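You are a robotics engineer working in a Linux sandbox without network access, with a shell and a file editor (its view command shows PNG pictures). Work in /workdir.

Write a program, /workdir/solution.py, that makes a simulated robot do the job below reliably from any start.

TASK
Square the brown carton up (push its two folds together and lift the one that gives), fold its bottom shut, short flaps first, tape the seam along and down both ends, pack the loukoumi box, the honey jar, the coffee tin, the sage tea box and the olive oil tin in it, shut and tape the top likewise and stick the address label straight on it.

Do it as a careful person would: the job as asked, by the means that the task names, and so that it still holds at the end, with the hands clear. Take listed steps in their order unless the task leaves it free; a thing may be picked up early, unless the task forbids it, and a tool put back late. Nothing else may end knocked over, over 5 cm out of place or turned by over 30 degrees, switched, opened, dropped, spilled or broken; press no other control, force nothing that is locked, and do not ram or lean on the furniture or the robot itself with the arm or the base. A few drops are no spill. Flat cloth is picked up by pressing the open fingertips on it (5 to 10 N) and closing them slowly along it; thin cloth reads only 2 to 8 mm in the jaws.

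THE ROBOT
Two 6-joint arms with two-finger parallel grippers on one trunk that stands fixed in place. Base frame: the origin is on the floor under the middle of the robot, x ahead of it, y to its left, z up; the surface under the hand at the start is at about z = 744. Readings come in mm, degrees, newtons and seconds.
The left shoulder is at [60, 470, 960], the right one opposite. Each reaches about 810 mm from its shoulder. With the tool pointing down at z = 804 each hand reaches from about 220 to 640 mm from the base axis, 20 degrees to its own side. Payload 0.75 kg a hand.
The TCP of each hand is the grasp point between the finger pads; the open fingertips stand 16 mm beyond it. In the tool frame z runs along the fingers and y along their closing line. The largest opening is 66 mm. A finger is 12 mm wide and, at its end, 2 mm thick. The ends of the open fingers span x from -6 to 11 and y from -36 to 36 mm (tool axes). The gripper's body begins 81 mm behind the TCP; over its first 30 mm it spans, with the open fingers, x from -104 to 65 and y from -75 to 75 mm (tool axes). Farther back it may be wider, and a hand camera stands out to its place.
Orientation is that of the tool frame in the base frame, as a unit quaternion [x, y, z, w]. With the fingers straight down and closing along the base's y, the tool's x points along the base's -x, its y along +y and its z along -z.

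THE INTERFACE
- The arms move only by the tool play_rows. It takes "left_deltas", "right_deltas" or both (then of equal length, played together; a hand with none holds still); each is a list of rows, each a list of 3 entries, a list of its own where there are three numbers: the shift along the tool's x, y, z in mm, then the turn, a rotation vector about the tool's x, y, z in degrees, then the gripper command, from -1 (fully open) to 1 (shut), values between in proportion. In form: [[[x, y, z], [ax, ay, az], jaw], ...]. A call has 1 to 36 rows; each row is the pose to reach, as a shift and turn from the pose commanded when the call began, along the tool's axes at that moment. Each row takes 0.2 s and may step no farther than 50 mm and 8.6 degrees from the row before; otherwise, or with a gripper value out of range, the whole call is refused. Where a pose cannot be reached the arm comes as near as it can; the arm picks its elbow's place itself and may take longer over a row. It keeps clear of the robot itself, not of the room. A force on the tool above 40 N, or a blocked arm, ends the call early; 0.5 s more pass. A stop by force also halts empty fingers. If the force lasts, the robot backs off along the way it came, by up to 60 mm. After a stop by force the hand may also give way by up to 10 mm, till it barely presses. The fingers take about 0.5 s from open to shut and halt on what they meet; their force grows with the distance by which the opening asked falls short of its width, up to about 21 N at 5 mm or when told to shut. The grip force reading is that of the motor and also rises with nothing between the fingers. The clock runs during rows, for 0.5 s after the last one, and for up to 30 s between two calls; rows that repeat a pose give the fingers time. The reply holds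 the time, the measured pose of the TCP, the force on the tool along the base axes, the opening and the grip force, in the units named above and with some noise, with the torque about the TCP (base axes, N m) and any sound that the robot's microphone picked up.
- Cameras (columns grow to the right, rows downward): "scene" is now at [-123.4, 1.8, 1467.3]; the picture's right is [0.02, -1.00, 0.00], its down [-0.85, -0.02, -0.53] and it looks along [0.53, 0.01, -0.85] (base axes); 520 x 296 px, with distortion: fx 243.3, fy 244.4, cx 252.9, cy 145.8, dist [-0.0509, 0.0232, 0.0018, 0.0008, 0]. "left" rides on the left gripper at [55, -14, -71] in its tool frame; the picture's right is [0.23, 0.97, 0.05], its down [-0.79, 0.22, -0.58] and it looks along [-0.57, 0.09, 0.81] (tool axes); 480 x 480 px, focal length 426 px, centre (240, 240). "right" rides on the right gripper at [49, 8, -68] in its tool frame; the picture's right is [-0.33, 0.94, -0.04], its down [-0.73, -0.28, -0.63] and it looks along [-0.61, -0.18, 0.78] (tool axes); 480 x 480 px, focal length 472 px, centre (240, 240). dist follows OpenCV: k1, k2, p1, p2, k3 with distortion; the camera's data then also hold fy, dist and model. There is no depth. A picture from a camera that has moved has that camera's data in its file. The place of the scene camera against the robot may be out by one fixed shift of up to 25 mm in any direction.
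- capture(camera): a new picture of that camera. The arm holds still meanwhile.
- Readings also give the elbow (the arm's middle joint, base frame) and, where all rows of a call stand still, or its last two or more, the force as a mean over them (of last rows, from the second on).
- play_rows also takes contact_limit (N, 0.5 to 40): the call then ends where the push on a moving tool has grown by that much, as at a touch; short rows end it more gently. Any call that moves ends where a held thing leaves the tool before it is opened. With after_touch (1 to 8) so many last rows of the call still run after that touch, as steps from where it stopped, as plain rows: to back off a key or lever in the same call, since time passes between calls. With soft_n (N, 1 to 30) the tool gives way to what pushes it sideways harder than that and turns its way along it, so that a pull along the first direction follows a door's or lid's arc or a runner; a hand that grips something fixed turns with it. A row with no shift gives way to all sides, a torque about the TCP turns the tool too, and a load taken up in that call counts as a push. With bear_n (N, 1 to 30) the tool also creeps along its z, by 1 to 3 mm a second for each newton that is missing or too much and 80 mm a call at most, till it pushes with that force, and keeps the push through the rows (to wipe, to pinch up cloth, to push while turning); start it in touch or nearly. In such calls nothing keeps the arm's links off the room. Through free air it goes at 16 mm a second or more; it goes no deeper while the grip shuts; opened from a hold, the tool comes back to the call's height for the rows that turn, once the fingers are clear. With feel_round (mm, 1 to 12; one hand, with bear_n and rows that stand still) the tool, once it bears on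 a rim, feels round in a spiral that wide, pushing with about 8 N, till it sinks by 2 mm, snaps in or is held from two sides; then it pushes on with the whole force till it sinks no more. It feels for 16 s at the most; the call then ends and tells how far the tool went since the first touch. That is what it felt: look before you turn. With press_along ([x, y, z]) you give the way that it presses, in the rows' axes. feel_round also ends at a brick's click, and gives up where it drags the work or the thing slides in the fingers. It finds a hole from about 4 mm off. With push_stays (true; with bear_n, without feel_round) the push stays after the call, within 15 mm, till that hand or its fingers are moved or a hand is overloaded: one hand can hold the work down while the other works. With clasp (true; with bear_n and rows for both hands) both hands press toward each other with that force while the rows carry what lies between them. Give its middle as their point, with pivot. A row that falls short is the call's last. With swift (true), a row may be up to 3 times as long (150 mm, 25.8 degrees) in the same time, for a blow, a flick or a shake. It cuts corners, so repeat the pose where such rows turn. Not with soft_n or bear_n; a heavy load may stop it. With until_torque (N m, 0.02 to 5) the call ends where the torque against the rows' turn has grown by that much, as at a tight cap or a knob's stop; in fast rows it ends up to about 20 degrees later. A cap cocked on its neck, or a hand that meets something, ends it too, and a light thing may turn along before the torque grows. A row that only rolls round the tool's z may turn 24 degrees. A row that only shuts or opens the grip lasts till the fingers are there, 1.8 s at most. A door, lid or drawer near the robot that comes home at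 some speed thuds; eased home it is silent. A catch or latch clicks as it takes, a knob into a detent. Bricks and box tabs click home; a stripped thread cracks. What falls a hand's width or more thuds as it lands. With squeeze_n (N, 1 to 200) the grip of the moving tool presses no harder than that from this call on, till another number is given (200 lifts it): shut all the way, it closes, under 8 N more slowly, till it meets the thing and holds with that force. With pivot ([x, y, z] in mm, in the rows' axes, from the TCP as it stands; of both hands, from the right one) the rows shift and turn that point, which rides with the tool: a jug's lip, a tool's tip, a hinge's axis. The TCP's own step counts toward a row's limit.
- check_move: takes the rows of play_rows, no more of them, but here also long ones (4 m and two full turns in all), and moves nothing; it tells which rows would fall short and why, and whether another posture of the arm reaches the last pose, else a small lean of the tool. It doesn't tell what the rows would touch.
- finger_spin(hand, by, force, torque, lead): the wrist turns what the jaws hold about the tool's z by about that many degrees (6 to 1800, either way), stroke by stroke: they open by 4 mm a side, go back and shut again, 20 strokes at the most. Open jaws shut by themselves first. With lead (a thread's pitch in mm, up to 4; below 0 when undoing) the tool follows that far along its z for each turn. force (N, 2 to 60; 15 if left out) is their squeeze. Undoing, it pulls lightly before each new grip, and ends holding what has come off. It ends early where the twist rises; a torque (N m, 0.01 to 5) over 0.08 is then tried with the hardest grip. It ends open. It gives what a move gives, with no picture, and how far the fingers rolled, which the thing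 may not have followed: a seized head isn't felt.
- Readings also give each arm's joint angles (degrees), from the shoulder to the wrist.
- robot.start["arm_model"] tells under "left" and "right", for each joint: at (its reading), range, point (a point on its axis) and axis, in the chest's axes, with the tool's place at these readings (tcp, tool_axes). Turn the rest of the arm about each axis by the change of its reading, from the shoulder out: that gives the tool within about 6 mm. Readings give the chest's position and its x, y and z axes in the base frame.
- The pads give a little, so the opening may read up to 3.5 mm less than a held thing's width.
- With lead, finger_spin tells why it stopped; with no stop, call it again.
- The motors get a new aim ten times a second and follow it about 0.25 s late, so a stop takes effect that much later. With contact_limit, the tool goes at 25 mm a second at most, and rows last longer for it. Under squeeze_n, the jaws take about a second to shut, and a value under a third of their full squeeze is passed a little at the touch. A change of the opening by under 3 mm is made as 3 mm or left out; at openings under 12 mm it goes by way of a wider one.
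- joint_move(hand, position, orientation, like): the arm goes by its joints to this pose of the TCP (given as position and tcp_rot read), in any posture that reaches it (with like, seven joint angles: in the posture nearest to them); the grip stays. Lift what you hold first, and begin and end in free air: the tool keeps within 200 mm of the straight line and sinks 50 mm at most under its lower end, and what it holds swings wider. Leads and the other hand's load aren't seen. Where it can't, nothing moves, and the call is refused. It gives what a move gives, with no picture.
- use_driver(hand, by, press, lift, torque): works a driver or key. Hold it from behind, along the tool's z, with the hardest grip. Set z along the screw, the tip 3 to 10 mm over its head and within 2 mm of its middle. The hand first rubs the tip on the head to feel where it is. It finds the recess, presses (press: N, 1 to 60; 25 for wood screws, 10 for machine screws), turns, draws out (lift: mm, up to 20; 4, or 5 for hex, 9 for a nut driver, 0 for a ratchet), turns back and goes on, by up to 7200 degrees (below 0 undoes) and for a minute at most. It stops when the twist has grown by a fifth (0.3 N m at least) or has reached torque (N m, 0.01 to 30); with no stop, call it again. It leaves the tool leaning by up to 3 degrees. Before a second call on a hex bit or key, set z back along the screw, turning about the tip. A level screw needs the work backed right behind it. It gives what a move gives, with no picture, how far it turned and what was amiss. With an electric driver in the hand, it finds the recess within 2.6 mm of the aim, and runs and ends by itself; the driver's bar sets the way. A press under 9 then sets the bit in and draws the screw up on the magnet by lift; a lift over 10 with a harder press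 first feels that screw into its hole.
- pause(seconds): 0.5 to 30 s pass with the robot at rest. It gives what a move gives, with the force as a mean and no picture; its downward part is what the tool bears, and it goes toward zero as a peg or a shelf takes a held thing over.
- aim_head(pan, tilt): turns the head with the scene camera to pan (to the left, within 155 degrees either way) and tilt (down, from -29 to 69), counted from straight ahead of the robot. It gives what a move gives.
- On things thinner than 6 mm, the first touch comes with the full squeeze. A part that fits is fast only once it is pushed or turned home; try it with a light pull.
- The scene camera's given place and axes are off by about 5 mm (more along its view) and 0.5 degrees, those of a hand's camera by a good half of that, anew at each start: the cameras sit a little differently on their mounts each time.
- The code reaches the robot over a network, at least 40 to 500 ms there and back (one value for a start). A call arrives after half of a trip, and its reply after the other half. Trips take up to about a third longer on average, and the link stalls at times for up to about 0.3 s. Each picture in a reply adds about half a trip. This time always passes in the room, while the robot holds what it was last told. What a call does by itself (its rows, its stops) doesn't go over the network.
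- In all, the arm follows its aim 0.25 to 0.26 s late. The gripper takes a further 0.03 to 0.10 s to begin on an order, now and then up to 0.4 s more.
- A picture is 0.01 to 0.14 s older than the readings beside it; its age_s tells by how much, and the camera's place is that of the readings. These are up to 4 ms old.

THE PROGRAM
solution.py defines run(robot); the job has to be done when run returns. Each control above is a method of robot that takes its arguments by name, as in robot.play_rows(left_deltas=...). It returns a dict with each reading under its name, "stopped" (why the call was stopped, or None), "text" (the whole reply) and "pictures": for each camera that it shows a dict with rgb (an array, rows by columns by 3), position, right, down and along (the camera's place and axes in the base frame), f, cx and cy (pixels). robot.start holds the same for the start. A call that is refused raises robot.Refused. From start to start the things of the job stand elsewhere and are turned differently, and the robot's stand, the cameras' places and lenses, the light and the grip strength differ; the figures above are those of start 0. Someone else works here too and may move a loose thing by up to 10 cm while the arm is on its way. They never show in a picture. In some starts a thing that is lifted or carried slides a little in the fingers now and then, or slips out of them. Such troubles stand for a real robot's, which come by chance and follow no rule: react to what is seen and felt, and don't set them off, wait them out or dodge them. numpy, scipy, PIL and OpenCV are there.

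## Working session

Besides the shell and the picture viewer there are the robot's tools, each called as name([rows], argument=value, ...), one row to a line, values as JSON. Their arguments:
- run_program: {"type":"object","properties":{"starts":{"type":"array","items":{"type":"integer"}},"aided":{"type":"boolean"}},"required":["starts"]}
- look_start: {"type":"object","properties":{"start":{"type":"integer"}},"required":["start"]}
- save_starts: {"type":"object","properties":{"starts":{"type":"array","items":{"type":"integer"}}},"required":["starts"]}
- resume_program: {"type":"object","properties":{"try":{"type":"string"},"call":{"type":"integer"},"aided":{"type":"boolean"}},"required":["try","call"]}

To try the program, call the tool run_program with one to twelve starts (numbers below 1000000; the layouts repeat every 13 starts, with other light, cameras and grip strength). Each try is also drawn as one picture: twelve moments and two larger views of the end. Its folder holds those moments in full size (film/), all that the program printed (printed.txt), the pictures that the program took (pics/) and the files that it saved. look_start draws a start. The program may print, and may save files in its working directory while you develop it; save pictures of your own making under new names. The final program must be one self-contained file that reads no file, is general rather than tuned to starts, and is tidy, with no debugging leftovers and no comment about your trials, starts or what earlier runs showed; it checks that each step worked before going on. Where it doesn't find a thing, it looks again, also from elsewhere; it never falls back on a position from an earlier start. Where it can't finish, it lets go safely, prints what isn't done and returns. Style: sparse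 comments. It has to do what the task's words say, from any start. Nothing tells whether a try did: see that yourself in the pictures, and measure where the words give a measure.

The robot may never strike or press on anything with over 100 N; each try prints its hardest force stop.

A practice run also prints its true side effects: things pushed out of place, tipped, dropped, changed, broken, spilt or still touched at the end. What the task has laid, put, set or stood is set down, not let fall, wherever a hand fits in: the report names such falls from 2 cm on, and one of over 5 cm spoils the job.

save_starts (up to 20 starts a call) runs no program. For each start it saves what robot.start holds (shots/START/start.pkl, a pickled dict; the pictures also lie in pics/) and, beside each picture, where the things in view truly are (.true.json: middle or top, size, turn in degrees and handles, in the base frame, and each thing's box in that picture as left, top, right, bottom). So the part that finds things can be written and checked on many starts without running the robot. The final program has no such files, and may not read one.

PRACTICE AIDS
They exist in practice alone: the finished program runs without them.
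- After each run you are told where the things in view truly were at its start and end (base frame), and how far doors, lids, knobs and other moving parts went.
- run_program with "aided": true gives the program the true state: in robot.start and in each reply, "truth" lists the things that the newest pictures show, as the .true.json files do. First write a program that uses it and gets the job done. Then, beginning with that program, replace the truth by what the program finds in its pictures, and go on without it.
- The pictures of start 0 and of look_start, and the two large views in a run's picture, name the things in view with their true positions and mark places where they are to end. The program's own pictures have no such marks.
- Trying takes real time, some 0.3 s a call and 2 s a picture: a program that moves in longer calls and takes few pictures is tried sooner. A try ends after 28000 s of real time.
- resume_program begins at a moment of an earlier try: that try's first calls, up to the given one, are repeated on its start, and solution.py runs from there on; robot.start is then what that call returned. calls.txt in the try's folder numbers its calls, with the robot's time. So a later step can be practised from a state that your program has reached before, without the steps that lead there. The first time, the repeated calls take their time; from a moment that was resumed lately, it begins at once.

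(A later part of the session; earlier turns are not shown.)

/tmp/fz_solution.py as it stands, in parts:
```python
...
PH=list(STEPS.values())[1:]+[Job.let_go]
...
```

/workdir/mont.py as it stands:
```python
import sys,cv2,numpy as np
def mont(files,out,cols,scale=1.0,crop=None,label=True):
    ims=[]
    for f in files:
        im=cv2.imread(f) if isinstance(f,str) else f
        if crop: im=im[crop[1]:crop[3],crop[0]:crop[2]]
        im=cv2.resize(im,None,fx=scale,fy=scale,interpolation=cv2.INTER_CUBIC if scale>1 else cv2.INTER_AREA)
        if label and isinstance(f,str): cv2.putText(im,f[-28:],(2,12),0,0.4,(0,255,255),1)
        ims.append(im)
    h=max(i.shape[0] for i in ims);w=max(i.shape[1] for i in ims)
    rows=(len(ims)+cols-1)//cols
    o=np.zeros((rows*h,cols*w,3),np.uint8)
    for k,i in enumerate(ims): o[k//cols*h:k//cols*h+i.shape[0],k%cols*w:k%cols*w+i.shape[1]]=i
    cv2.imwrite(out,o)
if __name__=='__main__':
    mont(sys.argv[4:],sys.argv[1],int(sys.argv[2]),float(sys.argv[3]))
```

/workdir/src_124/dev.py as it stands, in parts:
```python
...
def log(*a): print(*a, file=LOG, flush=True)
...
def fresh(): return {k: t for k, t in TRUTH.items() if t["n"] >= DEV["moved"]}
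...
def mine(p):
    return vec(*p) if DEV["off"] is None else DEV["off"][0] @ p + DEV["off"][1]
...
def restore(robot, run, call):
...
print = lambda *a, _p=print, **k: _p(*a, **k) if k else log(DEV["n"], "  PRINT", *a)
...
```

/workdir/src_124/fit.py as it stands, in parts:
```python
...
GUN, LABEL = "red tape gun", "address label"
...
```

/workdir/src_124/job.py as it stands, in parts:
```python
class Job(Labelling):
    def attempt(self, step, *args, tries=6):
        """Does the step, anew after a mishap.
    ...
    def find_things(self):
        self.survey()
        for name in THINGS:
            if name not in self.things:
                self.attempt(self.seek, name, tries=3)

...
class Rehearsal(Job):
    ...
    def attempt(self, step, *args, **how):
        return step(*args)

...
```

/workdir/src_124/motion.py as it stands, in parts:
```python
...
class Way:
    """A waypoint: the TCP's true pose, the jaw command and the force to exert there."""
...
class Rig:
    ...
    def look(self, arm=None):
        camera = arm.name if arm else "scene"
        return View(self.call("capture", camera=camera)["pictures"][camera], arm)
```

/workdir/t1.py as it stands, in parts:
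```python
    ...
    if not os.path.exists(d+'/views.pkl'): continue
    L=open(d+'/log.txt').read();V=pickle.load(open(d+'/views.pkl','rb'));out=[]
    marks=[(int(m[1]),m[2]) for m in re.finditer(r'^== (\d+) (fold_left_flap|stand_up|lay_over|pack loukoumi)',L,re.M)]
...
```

```bash
cd /workdir && grep -H "TROUBLE.*held thing left" runs/*/log.txt | sed -E 's/runs\///; s/\/log.txt//; s/a move ended early \(stopped in//; s/: the held.*//' | awk -F_ '$1>=85' | cut -c1-90; ls -d runs/*/log.txt | awk -F'[/_]' '$2>=100' | wc -l; Q=1 ./lr 127:209 186 200 170
```

```text
098_start37:406   TROUBLE bring_near the arm was stopped in row 6 (left hand)
099_start32:535   TROUBLE let_go the arm was stopped in row 36 (right hand)
101_start39:294   TROUBLE pack the arm was stopped in row 5 (right hand)
101_start48:460   TROUBLE bring_near the arm was stopped in row 7 (left hand)
101_start51:423   TROUBLE bring_near the arm was stopped in row 5 (left hand)
109_start180:328   TROUBLE bring_near the arm was stopped in row 9 (left hand)
112_start180:238   TROUBLE lay_strip the arm was stopped in row 10 (right hand)
112_start185:165   TROUBLE lay_strip the arm was stopped in row 12 (right hand)
115_start186:151   TROUBLE lay_strip the arm was stopped in row 9 (right hand)
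115_start192:398   TROUBLE pack the arm was stopped in row 6 (right hand)
119_start193:147   TROUBLE fold_flaps a move ended early (stopped (right hand)
119_start193:385   TROUBLE bring_near  row 9 (left hand)
119_start199:325   TROUBLE bring_near  row 6 (left hand)
120_start197:163   TROUBLE let_go  row 21 (right hand)
121_start164:575   TROUBLE lay_strip  row 11 (right hand)
121_start166:435   TROUBLE bring_near  row 7 (left hand)
121_start169:266   TROUBLE lay_strip  row 35 (right hand)
124_start166:414   TROUBLE pack  row 7 (right hand)
124_start169:349   TROUBLE pack  row 5 (right hand)
124_start197:325   TROUBLE pack  row 9 (right hand)
124_start66:452   TROUBLE pack  row 7 (right hand)
124_start66:479   TROUBLE stand_again  row 23 (left hand)
127_start204:415   TROUBLE bring_near  row 5 (left hand)
127_start205:352   TROUBLE bring_near  row 7 (left hand)
127_start205:550   TROUBLE bring_near  row 5 (left hand)
76
186 !! rip
186 r p [364 -506 989] e [0.2 -2.6 3.5] q [-39 17 117 57 105 -49] F [-0 -5 2] w 21.8
187 r p [364 -514 947] e [1.8 -0.2 0.8] q [-40 28 116 57 107 -58] F [-6 5 -2] w 21.8
188 r p [362 -512 948] e [-0.5 -3.7 1.7] q [-40 27 117 57 106 -58] F [5 -14 -9] w 21.8
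189 r p [362 -512 947] e [-0.6 -2.4 2.6] q [-40 28 117 57 106 -58] F [-2 -7 0] w 21.8
190 !! rip
190 r p [362 -512 935] e [-1.1 -1.3 1.8] q [-40 30 117 56 106 -59] F [-5 -3 0] w 21.8
191 !! rip
191 r p [361 -512 925] e [-1.4 -0.4 2.2] q [-40 31 116 56 105 -61] F [-4 -3 1] w 21.8
192 r p [362 -512 915] e [-0.4 0.1 2.2] q [-40 33 116 55 104 -62] F [-5 -4 1] w 21.8
 dbg 88 137 -3
 spy 193 (389 -144 865) y-93 t1 o90 H[90 90 90 90] roller s 136 z -65 o 1 lean 86 F 2 -2 16 | -5 -4 1
194 r p [370 -415 1074] e [0.7 -0.2 -0.7] q [-10 -12 107 31 86 -7] F [2 -1 -9] w 21.8
195 !! snap
195 r p [372 -404 1118] e [1.3 -0.4 -1 ] q [4 -12 93 11 92 12] F [-7 -1 -10] w 21.8
196 l p [397 -17 1040] e [0.5 -0.4 1.1] q [46 27 66 36 59 -63] F [1 -2 -5] w 66.0
197 r p [397 -500 1012] e [-0.4 0.5 -0.8] q [-4 -3 103 -4 80 30] F [-0 0 0] w 21.8
 G 199 8 -36 238 0.88/118 true 6 -36 237
200 r p [467 -547 973] e [-1.3 -0.6 -1.5] q [-3 -2 115 -24 43 42] F [13 -2 -4] w 21.8
```

```bash
cd /workdir && for s in 125_start202 125_start205; do echo $s; awk '{if ($4=="joint_move" && $2>300) printf "%s %s; ", $1,$2}' runs/$s/calls.txt; echo; done; ls runs/125_start202/film
```

```text
125_start202
311 791.2; 313 793.8; 
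125_start205
360 932.9; 460 1188.2; 511 1295.5; 513 1298.1; 
00_0s.png
01_684s.png
02_960s.png
03_1060s.png
04_1232s.png
05_1330s.png
06_1402s.png
07_1448s.png
08_1530s.png
09_1550s.png
10_1579s.png
11_1638s.png
```

```bash
cd /workdir && for s in "112:180 236 238" "112:185 163 165" "115:186 149 151" "121:164 573 575"; do echo $s; ./lr $s 110 | grep -v TROUBLE; done; ./lr 127:209 200 204 120; cat src/carton.py | sed -n 70,111p
```

```text
112:180 236 238
236 r p [553 -477 778] e [0.9 -0.1 0.5] F [1 1 4] w 65.8
237 r p [553 -477 776] e [0.4 -0.4 -0.7] F [-4 -0 3] w 21.8
238 !! stopped in row 10 (right hand): the held thing left the tool; the commanded pose is now the measured on
238 r p [562 -448 850] e [-10.5 -33.2 -82.9] F [-2 -0 -2] w 0.0
== 238 let_go 756s
112:185 163 165
163 r p [370 -631 779] e [0.3 0.4 -0.4] F [2 -2 3] w 65.8
164 r p [370 -631 778] e [0.1 0.5 -1 ] F [2 -1 2] w 21.8
165 !! stopped in row 12 (right hand): the held thing left the tool; the commanded pose is now the measured on
165 r p [371 -632 875] e [3.3 -1 -60.4] F [-3 3 -1] w 0.0
== 165 let_go 488s
115:186 149 151
149 r p [325 -627 767] e [-1.8 1.9 -0.4] F [-3 3 4] w 65.6
150 r p [325 -627 766] e [-1.8 1.1 -1.3] F [-3 1 4] w 21.8
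151 !! stopped in row 9 (right hand): the held thing left the tool; the commanded pose is now the measured one
151 r p [327 -630 840] e [0.7 -0.5 -82.9] F [1 -1 1] w 0.0
== 151 let_go 410s
121:164 573 575
573 r p [283 -659 767] e [0.2 0.7 -0.2] F [1 -1 3] w 65.9
574 r p [283 -659 766] e [0.2 0.6 -0.6] F [2 -3 5] w 21.8
575 !! stopped in row 11 (right hand): the held thing left the tool; the commanded pose is now the measured on
575 r p [283 -659 854] e [2.7 0 -68.7] F [-1 -1 1] w 0.0
== 575 let_go 1687s
200 r p [467 -547 973] e [-1.3 -0.6 -1.5] F [13 -2 -4] w 21.8
201 r p [399 -501 771] e [2.1 0.3 2.4] F [-7 1 5] w 21.8
202 r p [400 -500 771] e [3 0.9 1.9] F [-2 -0 4] w 65.8
203 r p [397 -501 867] e [0.2 0.3 -0.1] F [0 -0 -5] w 65.8
 T 204 red tape gun 482 -535 763 0.80/37 err -3 -2 2 tilt 0
 chose r 0 of 270 score -1.7 gap 125.3 tilt 76 toward 125 [-8 21 101 53 116 -16]
    def flap(self, wall, end, angle=None):
        """The middle of a flap's crease, the way along the crease, the way to its edge and its outward normal."""
        p, along, out, _, height = self.wall(wall)
        f, up = self.flaps[wall, end] if angle is None else angle, end * self.R[:, 1]
        return p + BOARD / 2 * out + height / 2 * up, along, up * cosd(f) - out * sind(f), out * cosd(f) + up * sind(f)

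    def boards(self):
        boards = {}
        for wall in range(4):
            p, along, out, length, height = self.wall(wall)
            boards[wall] = Box(p + BOARD / 2 * out, np.column_stack([along, self.R[:, 1], out]),
                               (length, height, BOARD))
            for end in (HEAD, FOOT):
                p, along, way, out = self.flap(wall, end)
                boards[wall, end] = Box(p + FLAP / 2 * way, np.column_stack([along, way, out]),
                                        (length - 8, FLAP, BOARD))
        return boards

    def boxes(self, *touch, depth=15.0):
        return [Box(b.p, b.R, 2 * b.half, depth * (key in touch)) for key, b in self.boards().items()]


CYLINDERS = ("honey jar", "coffee tin")


class Thing:
    """p is its middle; its length lies along yaw, and so does its top if it has toppled."""

    def __init__(self, name, p, yaw, size, toppled=False):
        self.name, self.p, self.yaw, self.size = name, np.asarray(p, float), yaw, np.asarray(size, float)
        self.toppled, self.round = toppled, name in CYLINDERS and not toppled

    def at(self, p, yaw):
        return Thing(self.name, p, yaw, self.size, self.toppled)

    def upright(self):
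        h, *base = self.size
        standing = Thing(self.name, self.p + (h - base[1]) / 2 * Z, self.yaw, (max(base), min(base), h))
        return standing if self.toppled else self

    def box(self):
        return Box(self.p, turn_z(self.yaw), self.size * (vec(.9, .9, 1) if self.round else 1))
```

```bash
cd /workdir && cat > e3.py <<'E'
def main(robot):
    g=Job(robot);g.find_things()
    Job.attempt.__kwdefaults__['tries']=1
    for f in PH[:2]: f(g)
    return g
E
./mk e3.py
```

```text
(no output)
```

run_program(starts=[209])

```text
start 209: the program ran to its end; ended at 481 s after 199 calls; force stops 0; side effects: none; picture: runs/128_start209/film.png
truly, at the start (base frame, mm): brown carton middle [457.0, -129.0, 734.0], turned -91.0 degrees; loukoumi box middle [330.0, 147.0, 750.0], turned -108.0 degrees; brown carton inside top [412.0, -129.0, 816.0], turned -91.0 degrees; honey jar middle [419.0, 130.0, 764.0], turned -179.0 degrees; coffee tin middle [550.0, 115.0, 766.0], turned -69.0 degrees; sage tea box middle [400.0, 317.0, 768.0], turned -157.0 degrees; olive oil tin middle [270.0, 275.0, 766.0], turned 2.0 degrees; address label middle [519.0, 220.0, 808.0], turned -86.0 degrees; brown carton front bottom flap middle [365.0, -128.0, 734.0], turned to 0.0 degrees (shut 90.0, open 0.0); brown carton left bottom flap middle [370.0, -88.0, 741.0], turned to 0.0 degrees (shut 90.0, open 0.0); brown carton left wall middle [458.0, -89.0, 741.0], turned to 2.0 degrees (shut 90.0, open 0.0); brown carton back bottom flap middle [363.0, -288.0, 744.0], turned to 0.0 degrees (shut 90.0, open 0.0); brown carton back wall middle [454.0, -289.0, 744.0], turned to 178.0 degrees (shut 90.0, open 0.0); brown carton front top flap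 middle [548.0, -131.0, 734.0], turned to 0.0 degrees (shut 90.0, open 0.0); brown carton left top flap middle [545.0, -91.0, 741.0], turned to 0.0 degrees (shut 90.0, open 0.0); brown carton back top flap middle [545.0, -291.0, 744.0], turned to 0.0 degrees (shut 90.0, open 0.0)
truly, at the end (base frame, mm): brown carton middle [306.0, -140.0, 864.0], turned -93.0 degrees; loukoumi box middle [330.0, 147.0, 750.0], turned -108.0 degrees; brown carton inside top [388.0, -145.0, 909.0], turned -93.0 degrees; honey jar middle [418.0, 136.0, 764.0], turned -169.0 degrees; coffee tin middle [550.0, 115.0, 766.0], turned -69.0 degrees; sage tea box middle [400.0, 317.0, 768.0], turned -157.0 degrees; olive oil tin middle [270.0, 275.0, 766.0], turned 2.0 degrees; address label middle [519.0, 220.0, 808.0], turned -86.0 degrees; brown carton left bottom flap middle [393.0, -64.0, 911.0], turned to 90.0 degrees (shut 90.0, open 0.0); brown carton right bottom flap middle [384.0, -226.0, 911.0], turned to 90.0 degrees (shut 90.0, open 0.0); brown carton right wall middle [381.0, -267.0, 864.0], turned to 89.8 degrees (shut 90.0, open 0.0); brown carton back bottom flap middle [429.0, -148.0, 914.0], turned to 90.3 degrees (shut 90.0, open 0.0); brown carton front bottom flap middle [347.0, -143.0, 914.0], turned to 90.3 degrees (shut 90.0, open 0.0); brown carton back wall middle [470.0, -150.0, 864.0], turned to 90.2 degrees (shut 90.0, open 0.0); brown carton right top flap middle [381.0, -267.0, 777.0], turned to -0.0 degrees (shut 90.0, open 0.0); brown carton back top flap middle [470.0, -150.0, 773.0], turned to -0.1 degrees (shut 90.0, open 0.0)
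truly, parts that move: brown carton front bottom flap turns from 90 (shut) to 0 (open) degrees: 0 at the start, -3.6 to 90.3 on the way, 90.3 at the end; brown carton left bottom flap turns from 90 (shut) to 0 (open) degrees: 0 at the start, 0 to 116.3 on the way, 90 at the end; brown carton left wall turns from 90 (shut) to 0 (open) degrees: 2 at the start, 2 to 99.8 on the way, 89.8 at the end; brown carton back bottom flap turns from 90 (shut) to 0 (open) degrees: 0 at the start, -6.2 to 90.3 on the way, 90.3 at the end; brown carton back wall turns from 90 (shut) to 0 (open) degrees: 178 at the start, 80.2 to 178 on the way, 90.2 at the end; brown carton front top flap turns from 90 (shut) to 0 (open) degrees: 0 at the start, 0 to 1.9 on the way, 1.7 at the end; brown carton left top flap turns from 90 (shut) to 0 (open) degrees: 0 at the start, 0 to 0 on the way, -0 at the end; brown carton back top flap turns from 90 (shut) to 0 (open) degrees: 0 at the start, -0.6 to 1.1 on the way, -0.1 at the end
```

```bash
cd /workdir && grep "^==" runs/128_start209/log.txt | tail -4; python3 - <<'E'
import json
for n in (181,189,217):
    print(n,json.load(open(f'/workdir/runs/126_start209/pics/{n}_right.json')))
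E
grep "chose r .* of 270" runs/12[78]_start209/log.txt; cat > e2.py <<'E'
def main(robot):
    g=restore(robot,'128_start209',199)
    for a in g.arms:
        a.aim,a.aim_q,a.adrift,a.sent=Way(a.p,a.R,a.aim.jaw),a.true_q,True,a.told
    a=g.right
    log('start',a.p,a.q,a.width,a.force,robot.start.get('text','')[:600])
    g.look();g.look(a)
    t=fresh()[GUN];log(t)
    log('handle in tool',a.R.T@(mine(t['handles'][0])-a.p),'centre',a.R.T@(mine(t['centre'])-a.p),'tilt',np.degrees(np.arccos(-a.R[2,2])))
    return g
E
./mk e2.py
```

```text
== 121 fold_flaps  258s
== 145 slide 390 -150 763 -11 318s
== 151 lay_strip  330s
== 199 end 438s
181 {'position': [334.3, -444.7, 880.5], 'right': [0.6032, 0.7931, 0.0845], 'down': [0.1275, -0.2005, 0.9713], 'along': [0.7873, -0.5752, -0.222], 'f': 418.6, 'cx': 240.0, 'cy': 240.0, 'age_s': 0.047}
189 {'position': [359.0, -468.2, 1083.1], 'right': [0.6625, 0.7476, -0.0468], 'down': [0.5638, -0.4566, 0.6883], 'along': [0.4932, -0.4824, -0.7239], 'f': 418.6, 'cx': 240.0, 'cy': 240.0, 'age_s': 0.031}
217 {'position': [359.3, -468.9, 1081.4], 'right': [0.6625, 0.7466, -0.0607], 'down': [0.5721, -0.452, 0.6844], 'along': [0.4836, -0.4881, -0.7266], 'f': 418.6, 'cx': 240.0, 'cy': 240.0, 'age_s': 0.017}
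runs/127_start209/log.txt:   chose r 0 of 270 score -1.7 gap 125.3 tilt 76 toward 125 [ -8.  21. 101.  53. 116. -16.]
runs/127_start209/log.txt:   chose r 16 of 270 score -1.0 gap 126.3 tilt 53 toward 137 [ -5.  21.  87.  33. 115. -45.]
runs/127_start209/log.txt:   chose r 0 of 270 score -1.7 gap 103.8 tilt 78 toward 126 [ -8.  33. 100.  49. 111. -24.]
runs/127_start209/log.txt:   chose r 0 of 270 score -1.0 gap 108.3 tilt 76 toward 125 [ -8.  30. 104.  49. 108. -27.]
runs/127_start209/log.txt:   chose r 15 of 270 score -0.6 gap 58.3 tilt 28 toward -179 [ 32.  18.  83.  15. 103. -23.]
runs/127_start209/log.txt:   chose r 13 of 270 score -0.4 gap 111.1 tilt 13 toward -111 [ 42.  11.  90.  -6.  91. -47.]
runs/128_start209/log.txt:   chose r 17 of 270 score -1.7 gap 125.9 tilt 65 toward 132 [ -4.  19.  96.  43. 115. -30.]
```

resume_program(try="runs/126_start209", call=189, aided=true)

```text
start 209: the program ran to its end; ended at 471 s after 2 calls; force stops 0; side effects: parcel gun is still touched; picture: runs/129_start209/film.png
truly, at the start (base frame, mm): brown carton middle [457.0, -129.0, 734.0], turned -91.0 degrees; loukoumi box middle [330.0, 147.0, 750.0], turned -108.0 degrees; brown carton inside top [412.0, -129.0, 816.0], turned -91.0 degrees; honey jar middle [419.0, 130.0, 764.0], turned -179.0 degrees; coffee tin middle [550.0, 115.0, 766.0], turned -69.0 degrees; sage tea box middle [400.0, 317.0, 768.0], turned -157.0 degrees; olive oil tin middle [270.0, 275.0, 766.0], turned 2.0 degrees; address label middle [519.0, 220.0, 808.0], turned -86.0 degrees; brown carton front bottom flap middle [365.0, -128.0, 734.0], turned to 0.0 degrees (shut 90.0, open 0.0); brown carton left bottom flap middle [370.0, -88.0, 741.0], turned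 to 0.0 degrees (shut 90.0, open 0.0); brown carton left wall middle [458.0, -89.0, 741.0], turned to 2.0 degrees (shut 90.0, open 0.0); brown carton back bottom flap middle [363.0, -288.0, 744.0], turned to 0.0 degrees (shut 90.0, open 0.0); brown carton back wall middle [454.0, -289.0, 744.0], turned to 178.0 degrees (shut 90.0, open 0.0); brown carton front top flap middle [548.0, -131.0, 734.0], turned to 0.0 degrees (shut 90.0, open 0.0); brown carton left top flap middle [545.0, -91.0, 741.0], turned to 0.0 degrees (shut 90.0, open 0.0); brown carton back top flap middle [545.0, -291.0, 744.0], turned to 0.0 degrees (shut 90.0, open 0.0)
truly, at the end (base frame, mm): brown carton middle [335.0, -168.0, 864.0], turned -94.0 degrees; loukoumi box middle [330.0, 147.0, 750.0], turned -108.0 degrees; brown carton inside top [417.0, -173.0, 909.0], turned -94.0 degrees; honey jar middle [419.0, 130.0, 764.0], turned -179.0 degrees; coffee tin middle [550.0, 115.0, 766.0], turned -69.0 degrees; sage tea box middle [400.0, 317.0, 768.0], turned -157.0 degrees; olive oil tin middle [270.0, 275.0, 766.0], turned 2.0 degrees; address label middle [519.0, 220.0, 808.0], turned -86.0 degrees; red tape gun middle [404.0, -492.0, 914.0], turned 179.0 degrees; brown carton left bottom flap middle [422.0, -92.0, 911.0], turned to 90.0 degrees (shut 90.0, open 0.0); brown carton left wall middle [425.0, -52.0, 864.0], turned to 89.9 degrees (shut 90.0, open 0.0); brown carton front bottom flap middle [376.0, -171.0, 914.0], turned to 90.3 degrees (shut 90.0, open 0.0); brown carton back bottom flap middle [458.0, -176.0, 914.0], turned to 90.3 degrees (shut 90.0, open 0.0); brown carton front top flap middle [336.0, -168.0, 773.0], turned to 0.7 degrees (shut 90.0, open 0.0);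 leaflet middle [747.0, -55.0, 865.0], turned -86.0 degrees; label feeder middle [545.0, 222.0, 770.0], turned -86.0 degrees
truly, parts that move: brown carton front bottom flap turns from 90 (shut) to 0 (open) degrees: 0 at the start, -3.8 to 90.3 on the way, 90.3 at the end; brown carton left bottom flap turns from 90 (shut) to 0 (open) degrees: 0 at the start, 0 to 117.6 on the way, 90 at the end; brown carton left wall turns from 90 (shut) to 0 (open) degrees: 2 at the start, 2 to 100.3 on the way, 89.9 at the end; brown carton back bottom flap turns from 90 (shut) to 0 (open) degrees: 0 at the start, -5.6 to 90.3 on the way, 90.3 at the end; brown carton back wall turns from 90 (shut) to 0 (open) degrees: 178 at the start, 79.7 to 178 on the way, 90.1 at the end; brown carton front top flap turns from 90 (shut) to 0 (open) degrees: 0 at the start, 0 to 6.8 on the way, 0.7 at the end; brown carton left top flap turns from 90 (shut) to 0 (open) degrees: 0 at the start, 0 to 0 on the way, -0 at the end; brown carton back top flap turns from 90 (shut) to 0 (open) degrees: 0 at the start, -0.9 to 5.2 on the way, 1.2 at the end
```

resume_program(try="runs/126_start209", call=190, aided=true)

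```text
start 209: the program ran to its end; ended at 474 s after 2 calls; force stops 0; side effects: parcel gun is still touched; picture: runs/130_start209/film.png
truly, at the start (base frame, mm): brown carton middle [457.0, -129.0, 734.0], turned -91.0 degrees; loukoumi box middle [330.0, 147.0, 750.0], turned -108.0 degrees; brown carton inside top [412.0, -129.0, 816.0], turned -91.0 degrees; honey jar middle [419.0, 130.0, 764.0], turned -179.0 degrees; coffee tin middle [550.0, 115.0, 766.0], turned -69.0 degrees; sage tea box middle [400.0, 317.0, 768.0], turned -157.0 degrees; olive oil tin middle [270.0, 275.0, 766.0], turned 2.0 degrees; address label middle [519.0, 220.0, 808.0], turned -86.0 degrees; brown carton front bottom flap middle [365.0, -128.0, 734.0], turned to 0.0 degrees (shut 90.0, open 0.0); brown carton left bottom flap middle [370.0, -88.0, 741.0], turned to 0.0 degrees (shut 90.0, open 0.0); brown carton left wall middle [458.0, -89.0, 741.0], turned to 2.0 degrees (shut 90.0, open 0.0); brown carton back bottom flap middle [363.0, -288.0, 744.0], turned to 0.0 degrees (shut 90.0, open 0.0); brown carton back wall middle [454.0, -289.0, 744.0], turned to 178.0 degrees (shut 90.0, open 0.0); brown carton front top flap middle [548.0, -131.0, 734.0], turned to 0.0 degrees (shut 90.0, open 0.0); brown carton left top flap middle [545.0, -91.0, 741.0], turned to 0.0 degrees (shut 90.0, open 0.0); brown carton back top flap middle [545.0, -291.0, 744.0], turned to 0.0 degrees (shut 90.0, open 0.0)
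truly, at the end (base frame, mm): brown carton middle [335.0, -168.0, 864.0], turned -94.0 degrees; loukoumi box middle [330.0, 147.0, 750.0], turned -108.0 degrees; brown carton inside top [417.0, -173.0, 909.0], turned -94.0 degrees; honey jar middle [419.0, 130.0, 764.0], turned -179.0 degrees; coffee tin middle [550.0, 115.0, 766.0], turned -69.0 degrees; sage tea box middle [400.0, 317.0, 768.0], turned -157.0 degrees; olive oil tin middle [270.0, 275.0, 766.0], turned 2.0 degrees; address label middle [519.0, 220.0, 808.0], turned -86.0 degrees; red tape gun middle [515.0, -559.0, 886.0], turned -35.0 degrees; brown carton left bottom flap middle [422.0, -92.0, 911.0], turned to 90.0 degrees (shut 90.0, open 0.0); brown carton left wall middle [425.0, -52.0, 864.0], turned to 89.9 degrees (shut 90.0, open 0.0); brown carton front bottom flap middle [376.0, -171.0, 914.0], turned to 90.3 degrees (shut 90.0, open 0.0); brown carton back bottom flap middle [458.0, -176.0, 914.0], turned to 90.3 degrees (shut 90.0, open 0.0); brown carton left top flap middle [425.0, -52.0, 777.0], turned to -0.0 degrees (shut 90.0, open 0.0); brown carton front top flap middle [336.0, -168.0, 773.0], turned to 0.7 degrees (shut 90.0, open 0.0); leaflet middle [747.0, -55.0, 865.0], turned -86.0 degrees
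truly, parts that move: brown carton front bottom flap turns from 90 (shut) to 0 (open) degrees: 0 at the start, 0 to 90.3 on the way, 90.3 at the end; brown carton left bottom flap turns from 90 (shut) to 0 (open) degrees: 0 at the start, 0 to 90 on the way, 90 at the end; brown carton left wall turns from 90 (shut) to 0 (open) degrees: 2 at the start, 2 to 89.9 on the way, 89.9 at the end; brown carton back bottom flap turns from 90 (shut) to 0 (open) degrees: 0 at the start, 0 to 90.3 on the way, 90.3 at the end; brown carton back wall turns from 90 (shut) to 0 (open) degrees: 178 at the start, 178 to 178 on the way, 178 at the end; brown carton front top flap turns from 90 (shut) to 0 (open) degrees: 0 at the start, 0 to 0.7 on the way, 0.7 at the end; brown carton left top flap turns from 90 (shut) to 0 (open) degrees: 0 at the start, 0 to 0 on the way, -0 at the end; brown carton back top flap turns from 90 (shut) to 0 (open) degrees: 0 at the start, 0 to 0 on the way, 0 at the end
```

```bash
cd /workdir && cut -c1-420 runs/129_start209/log.txt | grep -v "^left\|^chest\|^head"; cut -c1-420 runs/130_start209/log.txt| grep -v "^left\|^chest\|^head"; python3 mont.py v/a.png 2 1.0 runs/130_start209/pics/*scene.png runs/130_start209/pics/*right.png; ls runs/130_start209/pics/
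```

```text
start [ 396.7 -503.1 1010.9] [ -4.2  -2.9 102.8  -3.9  80.3  29.7] 21.8 [0.9 0.4 0.7] taken
200 pic scene
201 pic right
{'name': 'red tape gun', 'centre': [404.0, -492.0, 914.0], 'size': [307.0, 125.0, 58.0], 'yaw': 179.0, 'tilt': 94, 'foot_top_z': [757.0, 1072.0], 'handles': [[401.0, -507.0, 1008.0]], 'n': 201}
handle in tool [-5.7 -1.   2.9] centre [-0.8 14.1 96.8] tilt 0.5835251867319572
== 201 end 362s
start [ 469.  -546.9  972.5] [ -3.   -1.4 113.7 -23.3  43.7  42.2] 21.8 [12.3 -1.2 -4.3] time_s: 473.1
right_position: [472.7, -546.6, 975.9]
right_tcp_rot: [0.263, 0.928, -0.089, 0.249]
right_ft_force: [12.3, -1.2, -4.3]
right_moment: [0.08, 0.5, -0.15]
right_grip_width: 21.8
right_gripper_force: 33.1
right_joint angles: [-3.1, -1.3, 0.0, 113.6, -23.3, 43.7, 42.1]
right_elbow: [112.0, -473.0, 
200 pic scene
201 pic right
{'name': 'red tape gun', 'centre': [515.0, -559.0, 886.0], 'size': [307.0, 125.0, 58.0], 'yaw': -35.0, 'tilt': 66, 'foot_top_z': [733.0, 1039.0], 'handles': [[474.0, -552.0, 971.0]], 'n': 201}
handle in tool [-5.3 -1.7  4.7] centre [ 1.8 14.9 97.6] tilt 28.73215642833614
== 201 end 6s
230_scene.json
230_scene.png
231_right.json
231_right.png
```

View /workdir/v/a.png

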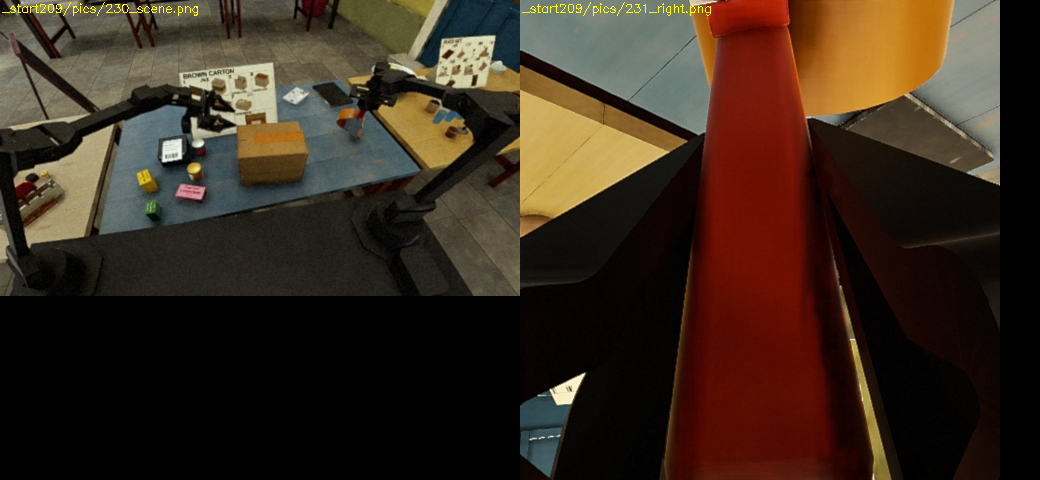

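```bash
cd /workdir && cat > e2.py <<'E'
def main(robot):
    g=restore(robot,'128_start209',199)
    a=g.right
    log('start',a.p,a.q,a.width,a.force,robot.start.get('stopped'),robot.start.get('time_s'))
    g.look();g.look(a)
    t=fresh()[GUN];log(t)
    log('handle in tool',a.R.T@(mine(t['handles'][0])-a.p),'centre',a.R.T@(mine(t['centre'])-a.p),'tilt',np.degrees(np.arccos(-a.R[2,2])))
    return g
E
./mk e2.py; tail -5 runs/130_start209/calls.txt; sed -n '186,196p' runs/126_start209/calls.txt; python3 - <<'E'
import pickle
R=pickle.load(open('/workdir/runs/127_start209/rec.pkl','rb'))
for r in R:
    if r['n'] in (200,201): print(r['n'],len(r['kw']['right_deltas']),r['r']['time_s'])
E
```

```text
188 469.5 s capture
189 469.8 s capture
190 473.1 s play_rows
191 473.3 s capture
192 473.6 s capture
186 466.6 s play_rows
187 469.3 s play_rows
188 469.5 s capture
189 469.8 s capture
190 473.4 s play_rows
191 474.3 s joint_move
192 475.6 s play_rows
193 476.6 s joint_move
194 478.1 s play_rows
195 483.5 s play_rows
196 486.0 s play_rows
200 12 471.6
201 34 479.1
```

resume_program(try="runs/126_start209", call=193, aided=true)

```text
start 209: the program ran to its end; ended at 477 s after 2 calls; force stops 0; side effects: parcel gun is still touched; picture: runs/131_start209/film.png
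truly, at the start (base frame, mm): brown carton middle [457.0, -129.0, 734.0], turned -91.0 degrees; loukoumi box middle [330.0, 147.0, 750.0], turned -108.0 degrees; brown carton inside top [412.0, -129.0, 816.0], turned -91.0 degrees; honey jar middle [419.0, 130.0, 764.0], turned -179.0 degrees; coffee tin middle [550.0, 115.0, 766.0], turned -69.0 degrees; sage tea box middle [400.0, 317.0, 768.0], turned -157.0 degrees; olive oil tin middle [270.0, 275.0, 766.0], turned 2.0 degrees; address label middle [519.0, 220.0, 808.0], turned -86.0 degrees; brown carton front bottom flap middle [365.0, -128.0, 734.0], turned to 0.0 degrees (shut 90.0, open 0.0); brown carton left bottom flap middle [370.0, -88.0, 741.0], turned to 0.0 degrees (shut 90.0, open 0.0); brown carton left wall middle [458.0, -89.0, 741.0], turned to 2.0 degrees (shut 90.0, open 0.0); brown carton back bottom flap middle [363.0, -288.0, 744.0], turned to 0.0 degrees (shut 90.0, open 0.0); brown carton back wall middle [454.0, -289.0, 744.0], turned to 178.0 degrees (shut 90.0, open 0.0); brown carton front top flap middle [548.0, -131.0, 734.0], turned to 0.0 degrees (shut 90.0, open 0.0); brown carton left top flap middle [545.0, -91.0, 741.0], turned to 0.0 degrees (shut 90.0, open 0.0); brown carton back top flap middle [545.0, -291.0, 744.0], turned to 0.0 degrees (shut 90.0, open 0.0)
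truly, at the end (base frame, mm): brown carton middle [335.0, -168.0, 864.0], turned -94.0 degrees; loukoumi box middle [330.0, 147.0, 750.0], turned -108.0 degrees; brown carton inside top [417.0, -173.0, 909.0], turned -94.0 degrees; honey jar middle [419.0, 130.0, 764.0], turned -179.0 degrees; coffee tin middle [550.0, 115.0, 766.0], turned -69.0 degrees; sage tea box middle [400.0, 317.0, 768.0], turned -157.0 degrees; olive oil tin middle [270.0, 275.0, 766.0], turned 2.0 degrees; address label middle [519.0, 220.0, 808.0], turned -86.0 degrees; red tape gun middle [510.0, -561.0, 890.0], turned -35.0 degrees; brown carton left bottom flap middle [422.0, -92.0, 911.0], turned to 90.0 degrees (shut 90.0, open 0.0); brown carton left wall middle [425.0, -52.0, 864.0], turned to 89.9 degrees (shut 90.0, open 0.0); brown carton front bottom flap middle [376.0, -171.0, 914.0], turned to 90.3 degrees (shut 90.0, open 0.0); brown carton back bottom flap middle [458.0, -176.0, 914.0], turned to 90.3 degrees (shut 90.0, open 0.0); brown carton left top flap middle [425.0, -52.0, 777.0], turned to -0.0 degrees (shut 90.0, open 0.0); brown carton front top flap middle [336.0, -168.0, 773.0], turned to 0.7 degrees (shut 90.0, open 0.0); leaflet middle [747.0, -55.0, 865.0], turned -86.0 degrees
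truly, parts that move: brown carton front bottom flap turns from 90 (shut) to 0 (open) degrees: 0 at the start, 0 to 90.3 on the way, 90.3 at the end; brown carton left bottom flap turns from 90 (shut) to 0 (open) degrees: 0 at the start, 0 to 90 on the way, 90 at the end; brown carton left wall turns from 90 (shut) to 0 (open) degrees: 2 at the start, 2 to 89.9 on the way, 89.9 at the end; brown carton back bottom flap turns from 90 (shut) to 0 (open) degrees: 0 at the start, 0 to 90.3 on the way, 90.3 at the end; brown carton back wall turns from 90 (shut) to 0 (open) degrees: 178 at the start, 178 to 178 on the way, 178 at the end; brown carton front top flap turns from 90 (shut) to 0 (open) degrees: 0 at the start, 0 to 0.7 on the way, 0.7 at the end; brown carton left top flap turns from 90 (shut) to 0 (open) degrees: 0 at the start, 0 to 0 on the way, -0 at the end; brown carton back top flap turns from 90 (shut) to 0 (open) degrees: 0 at the start, 0 to 0 on the way, 0 at the end
```

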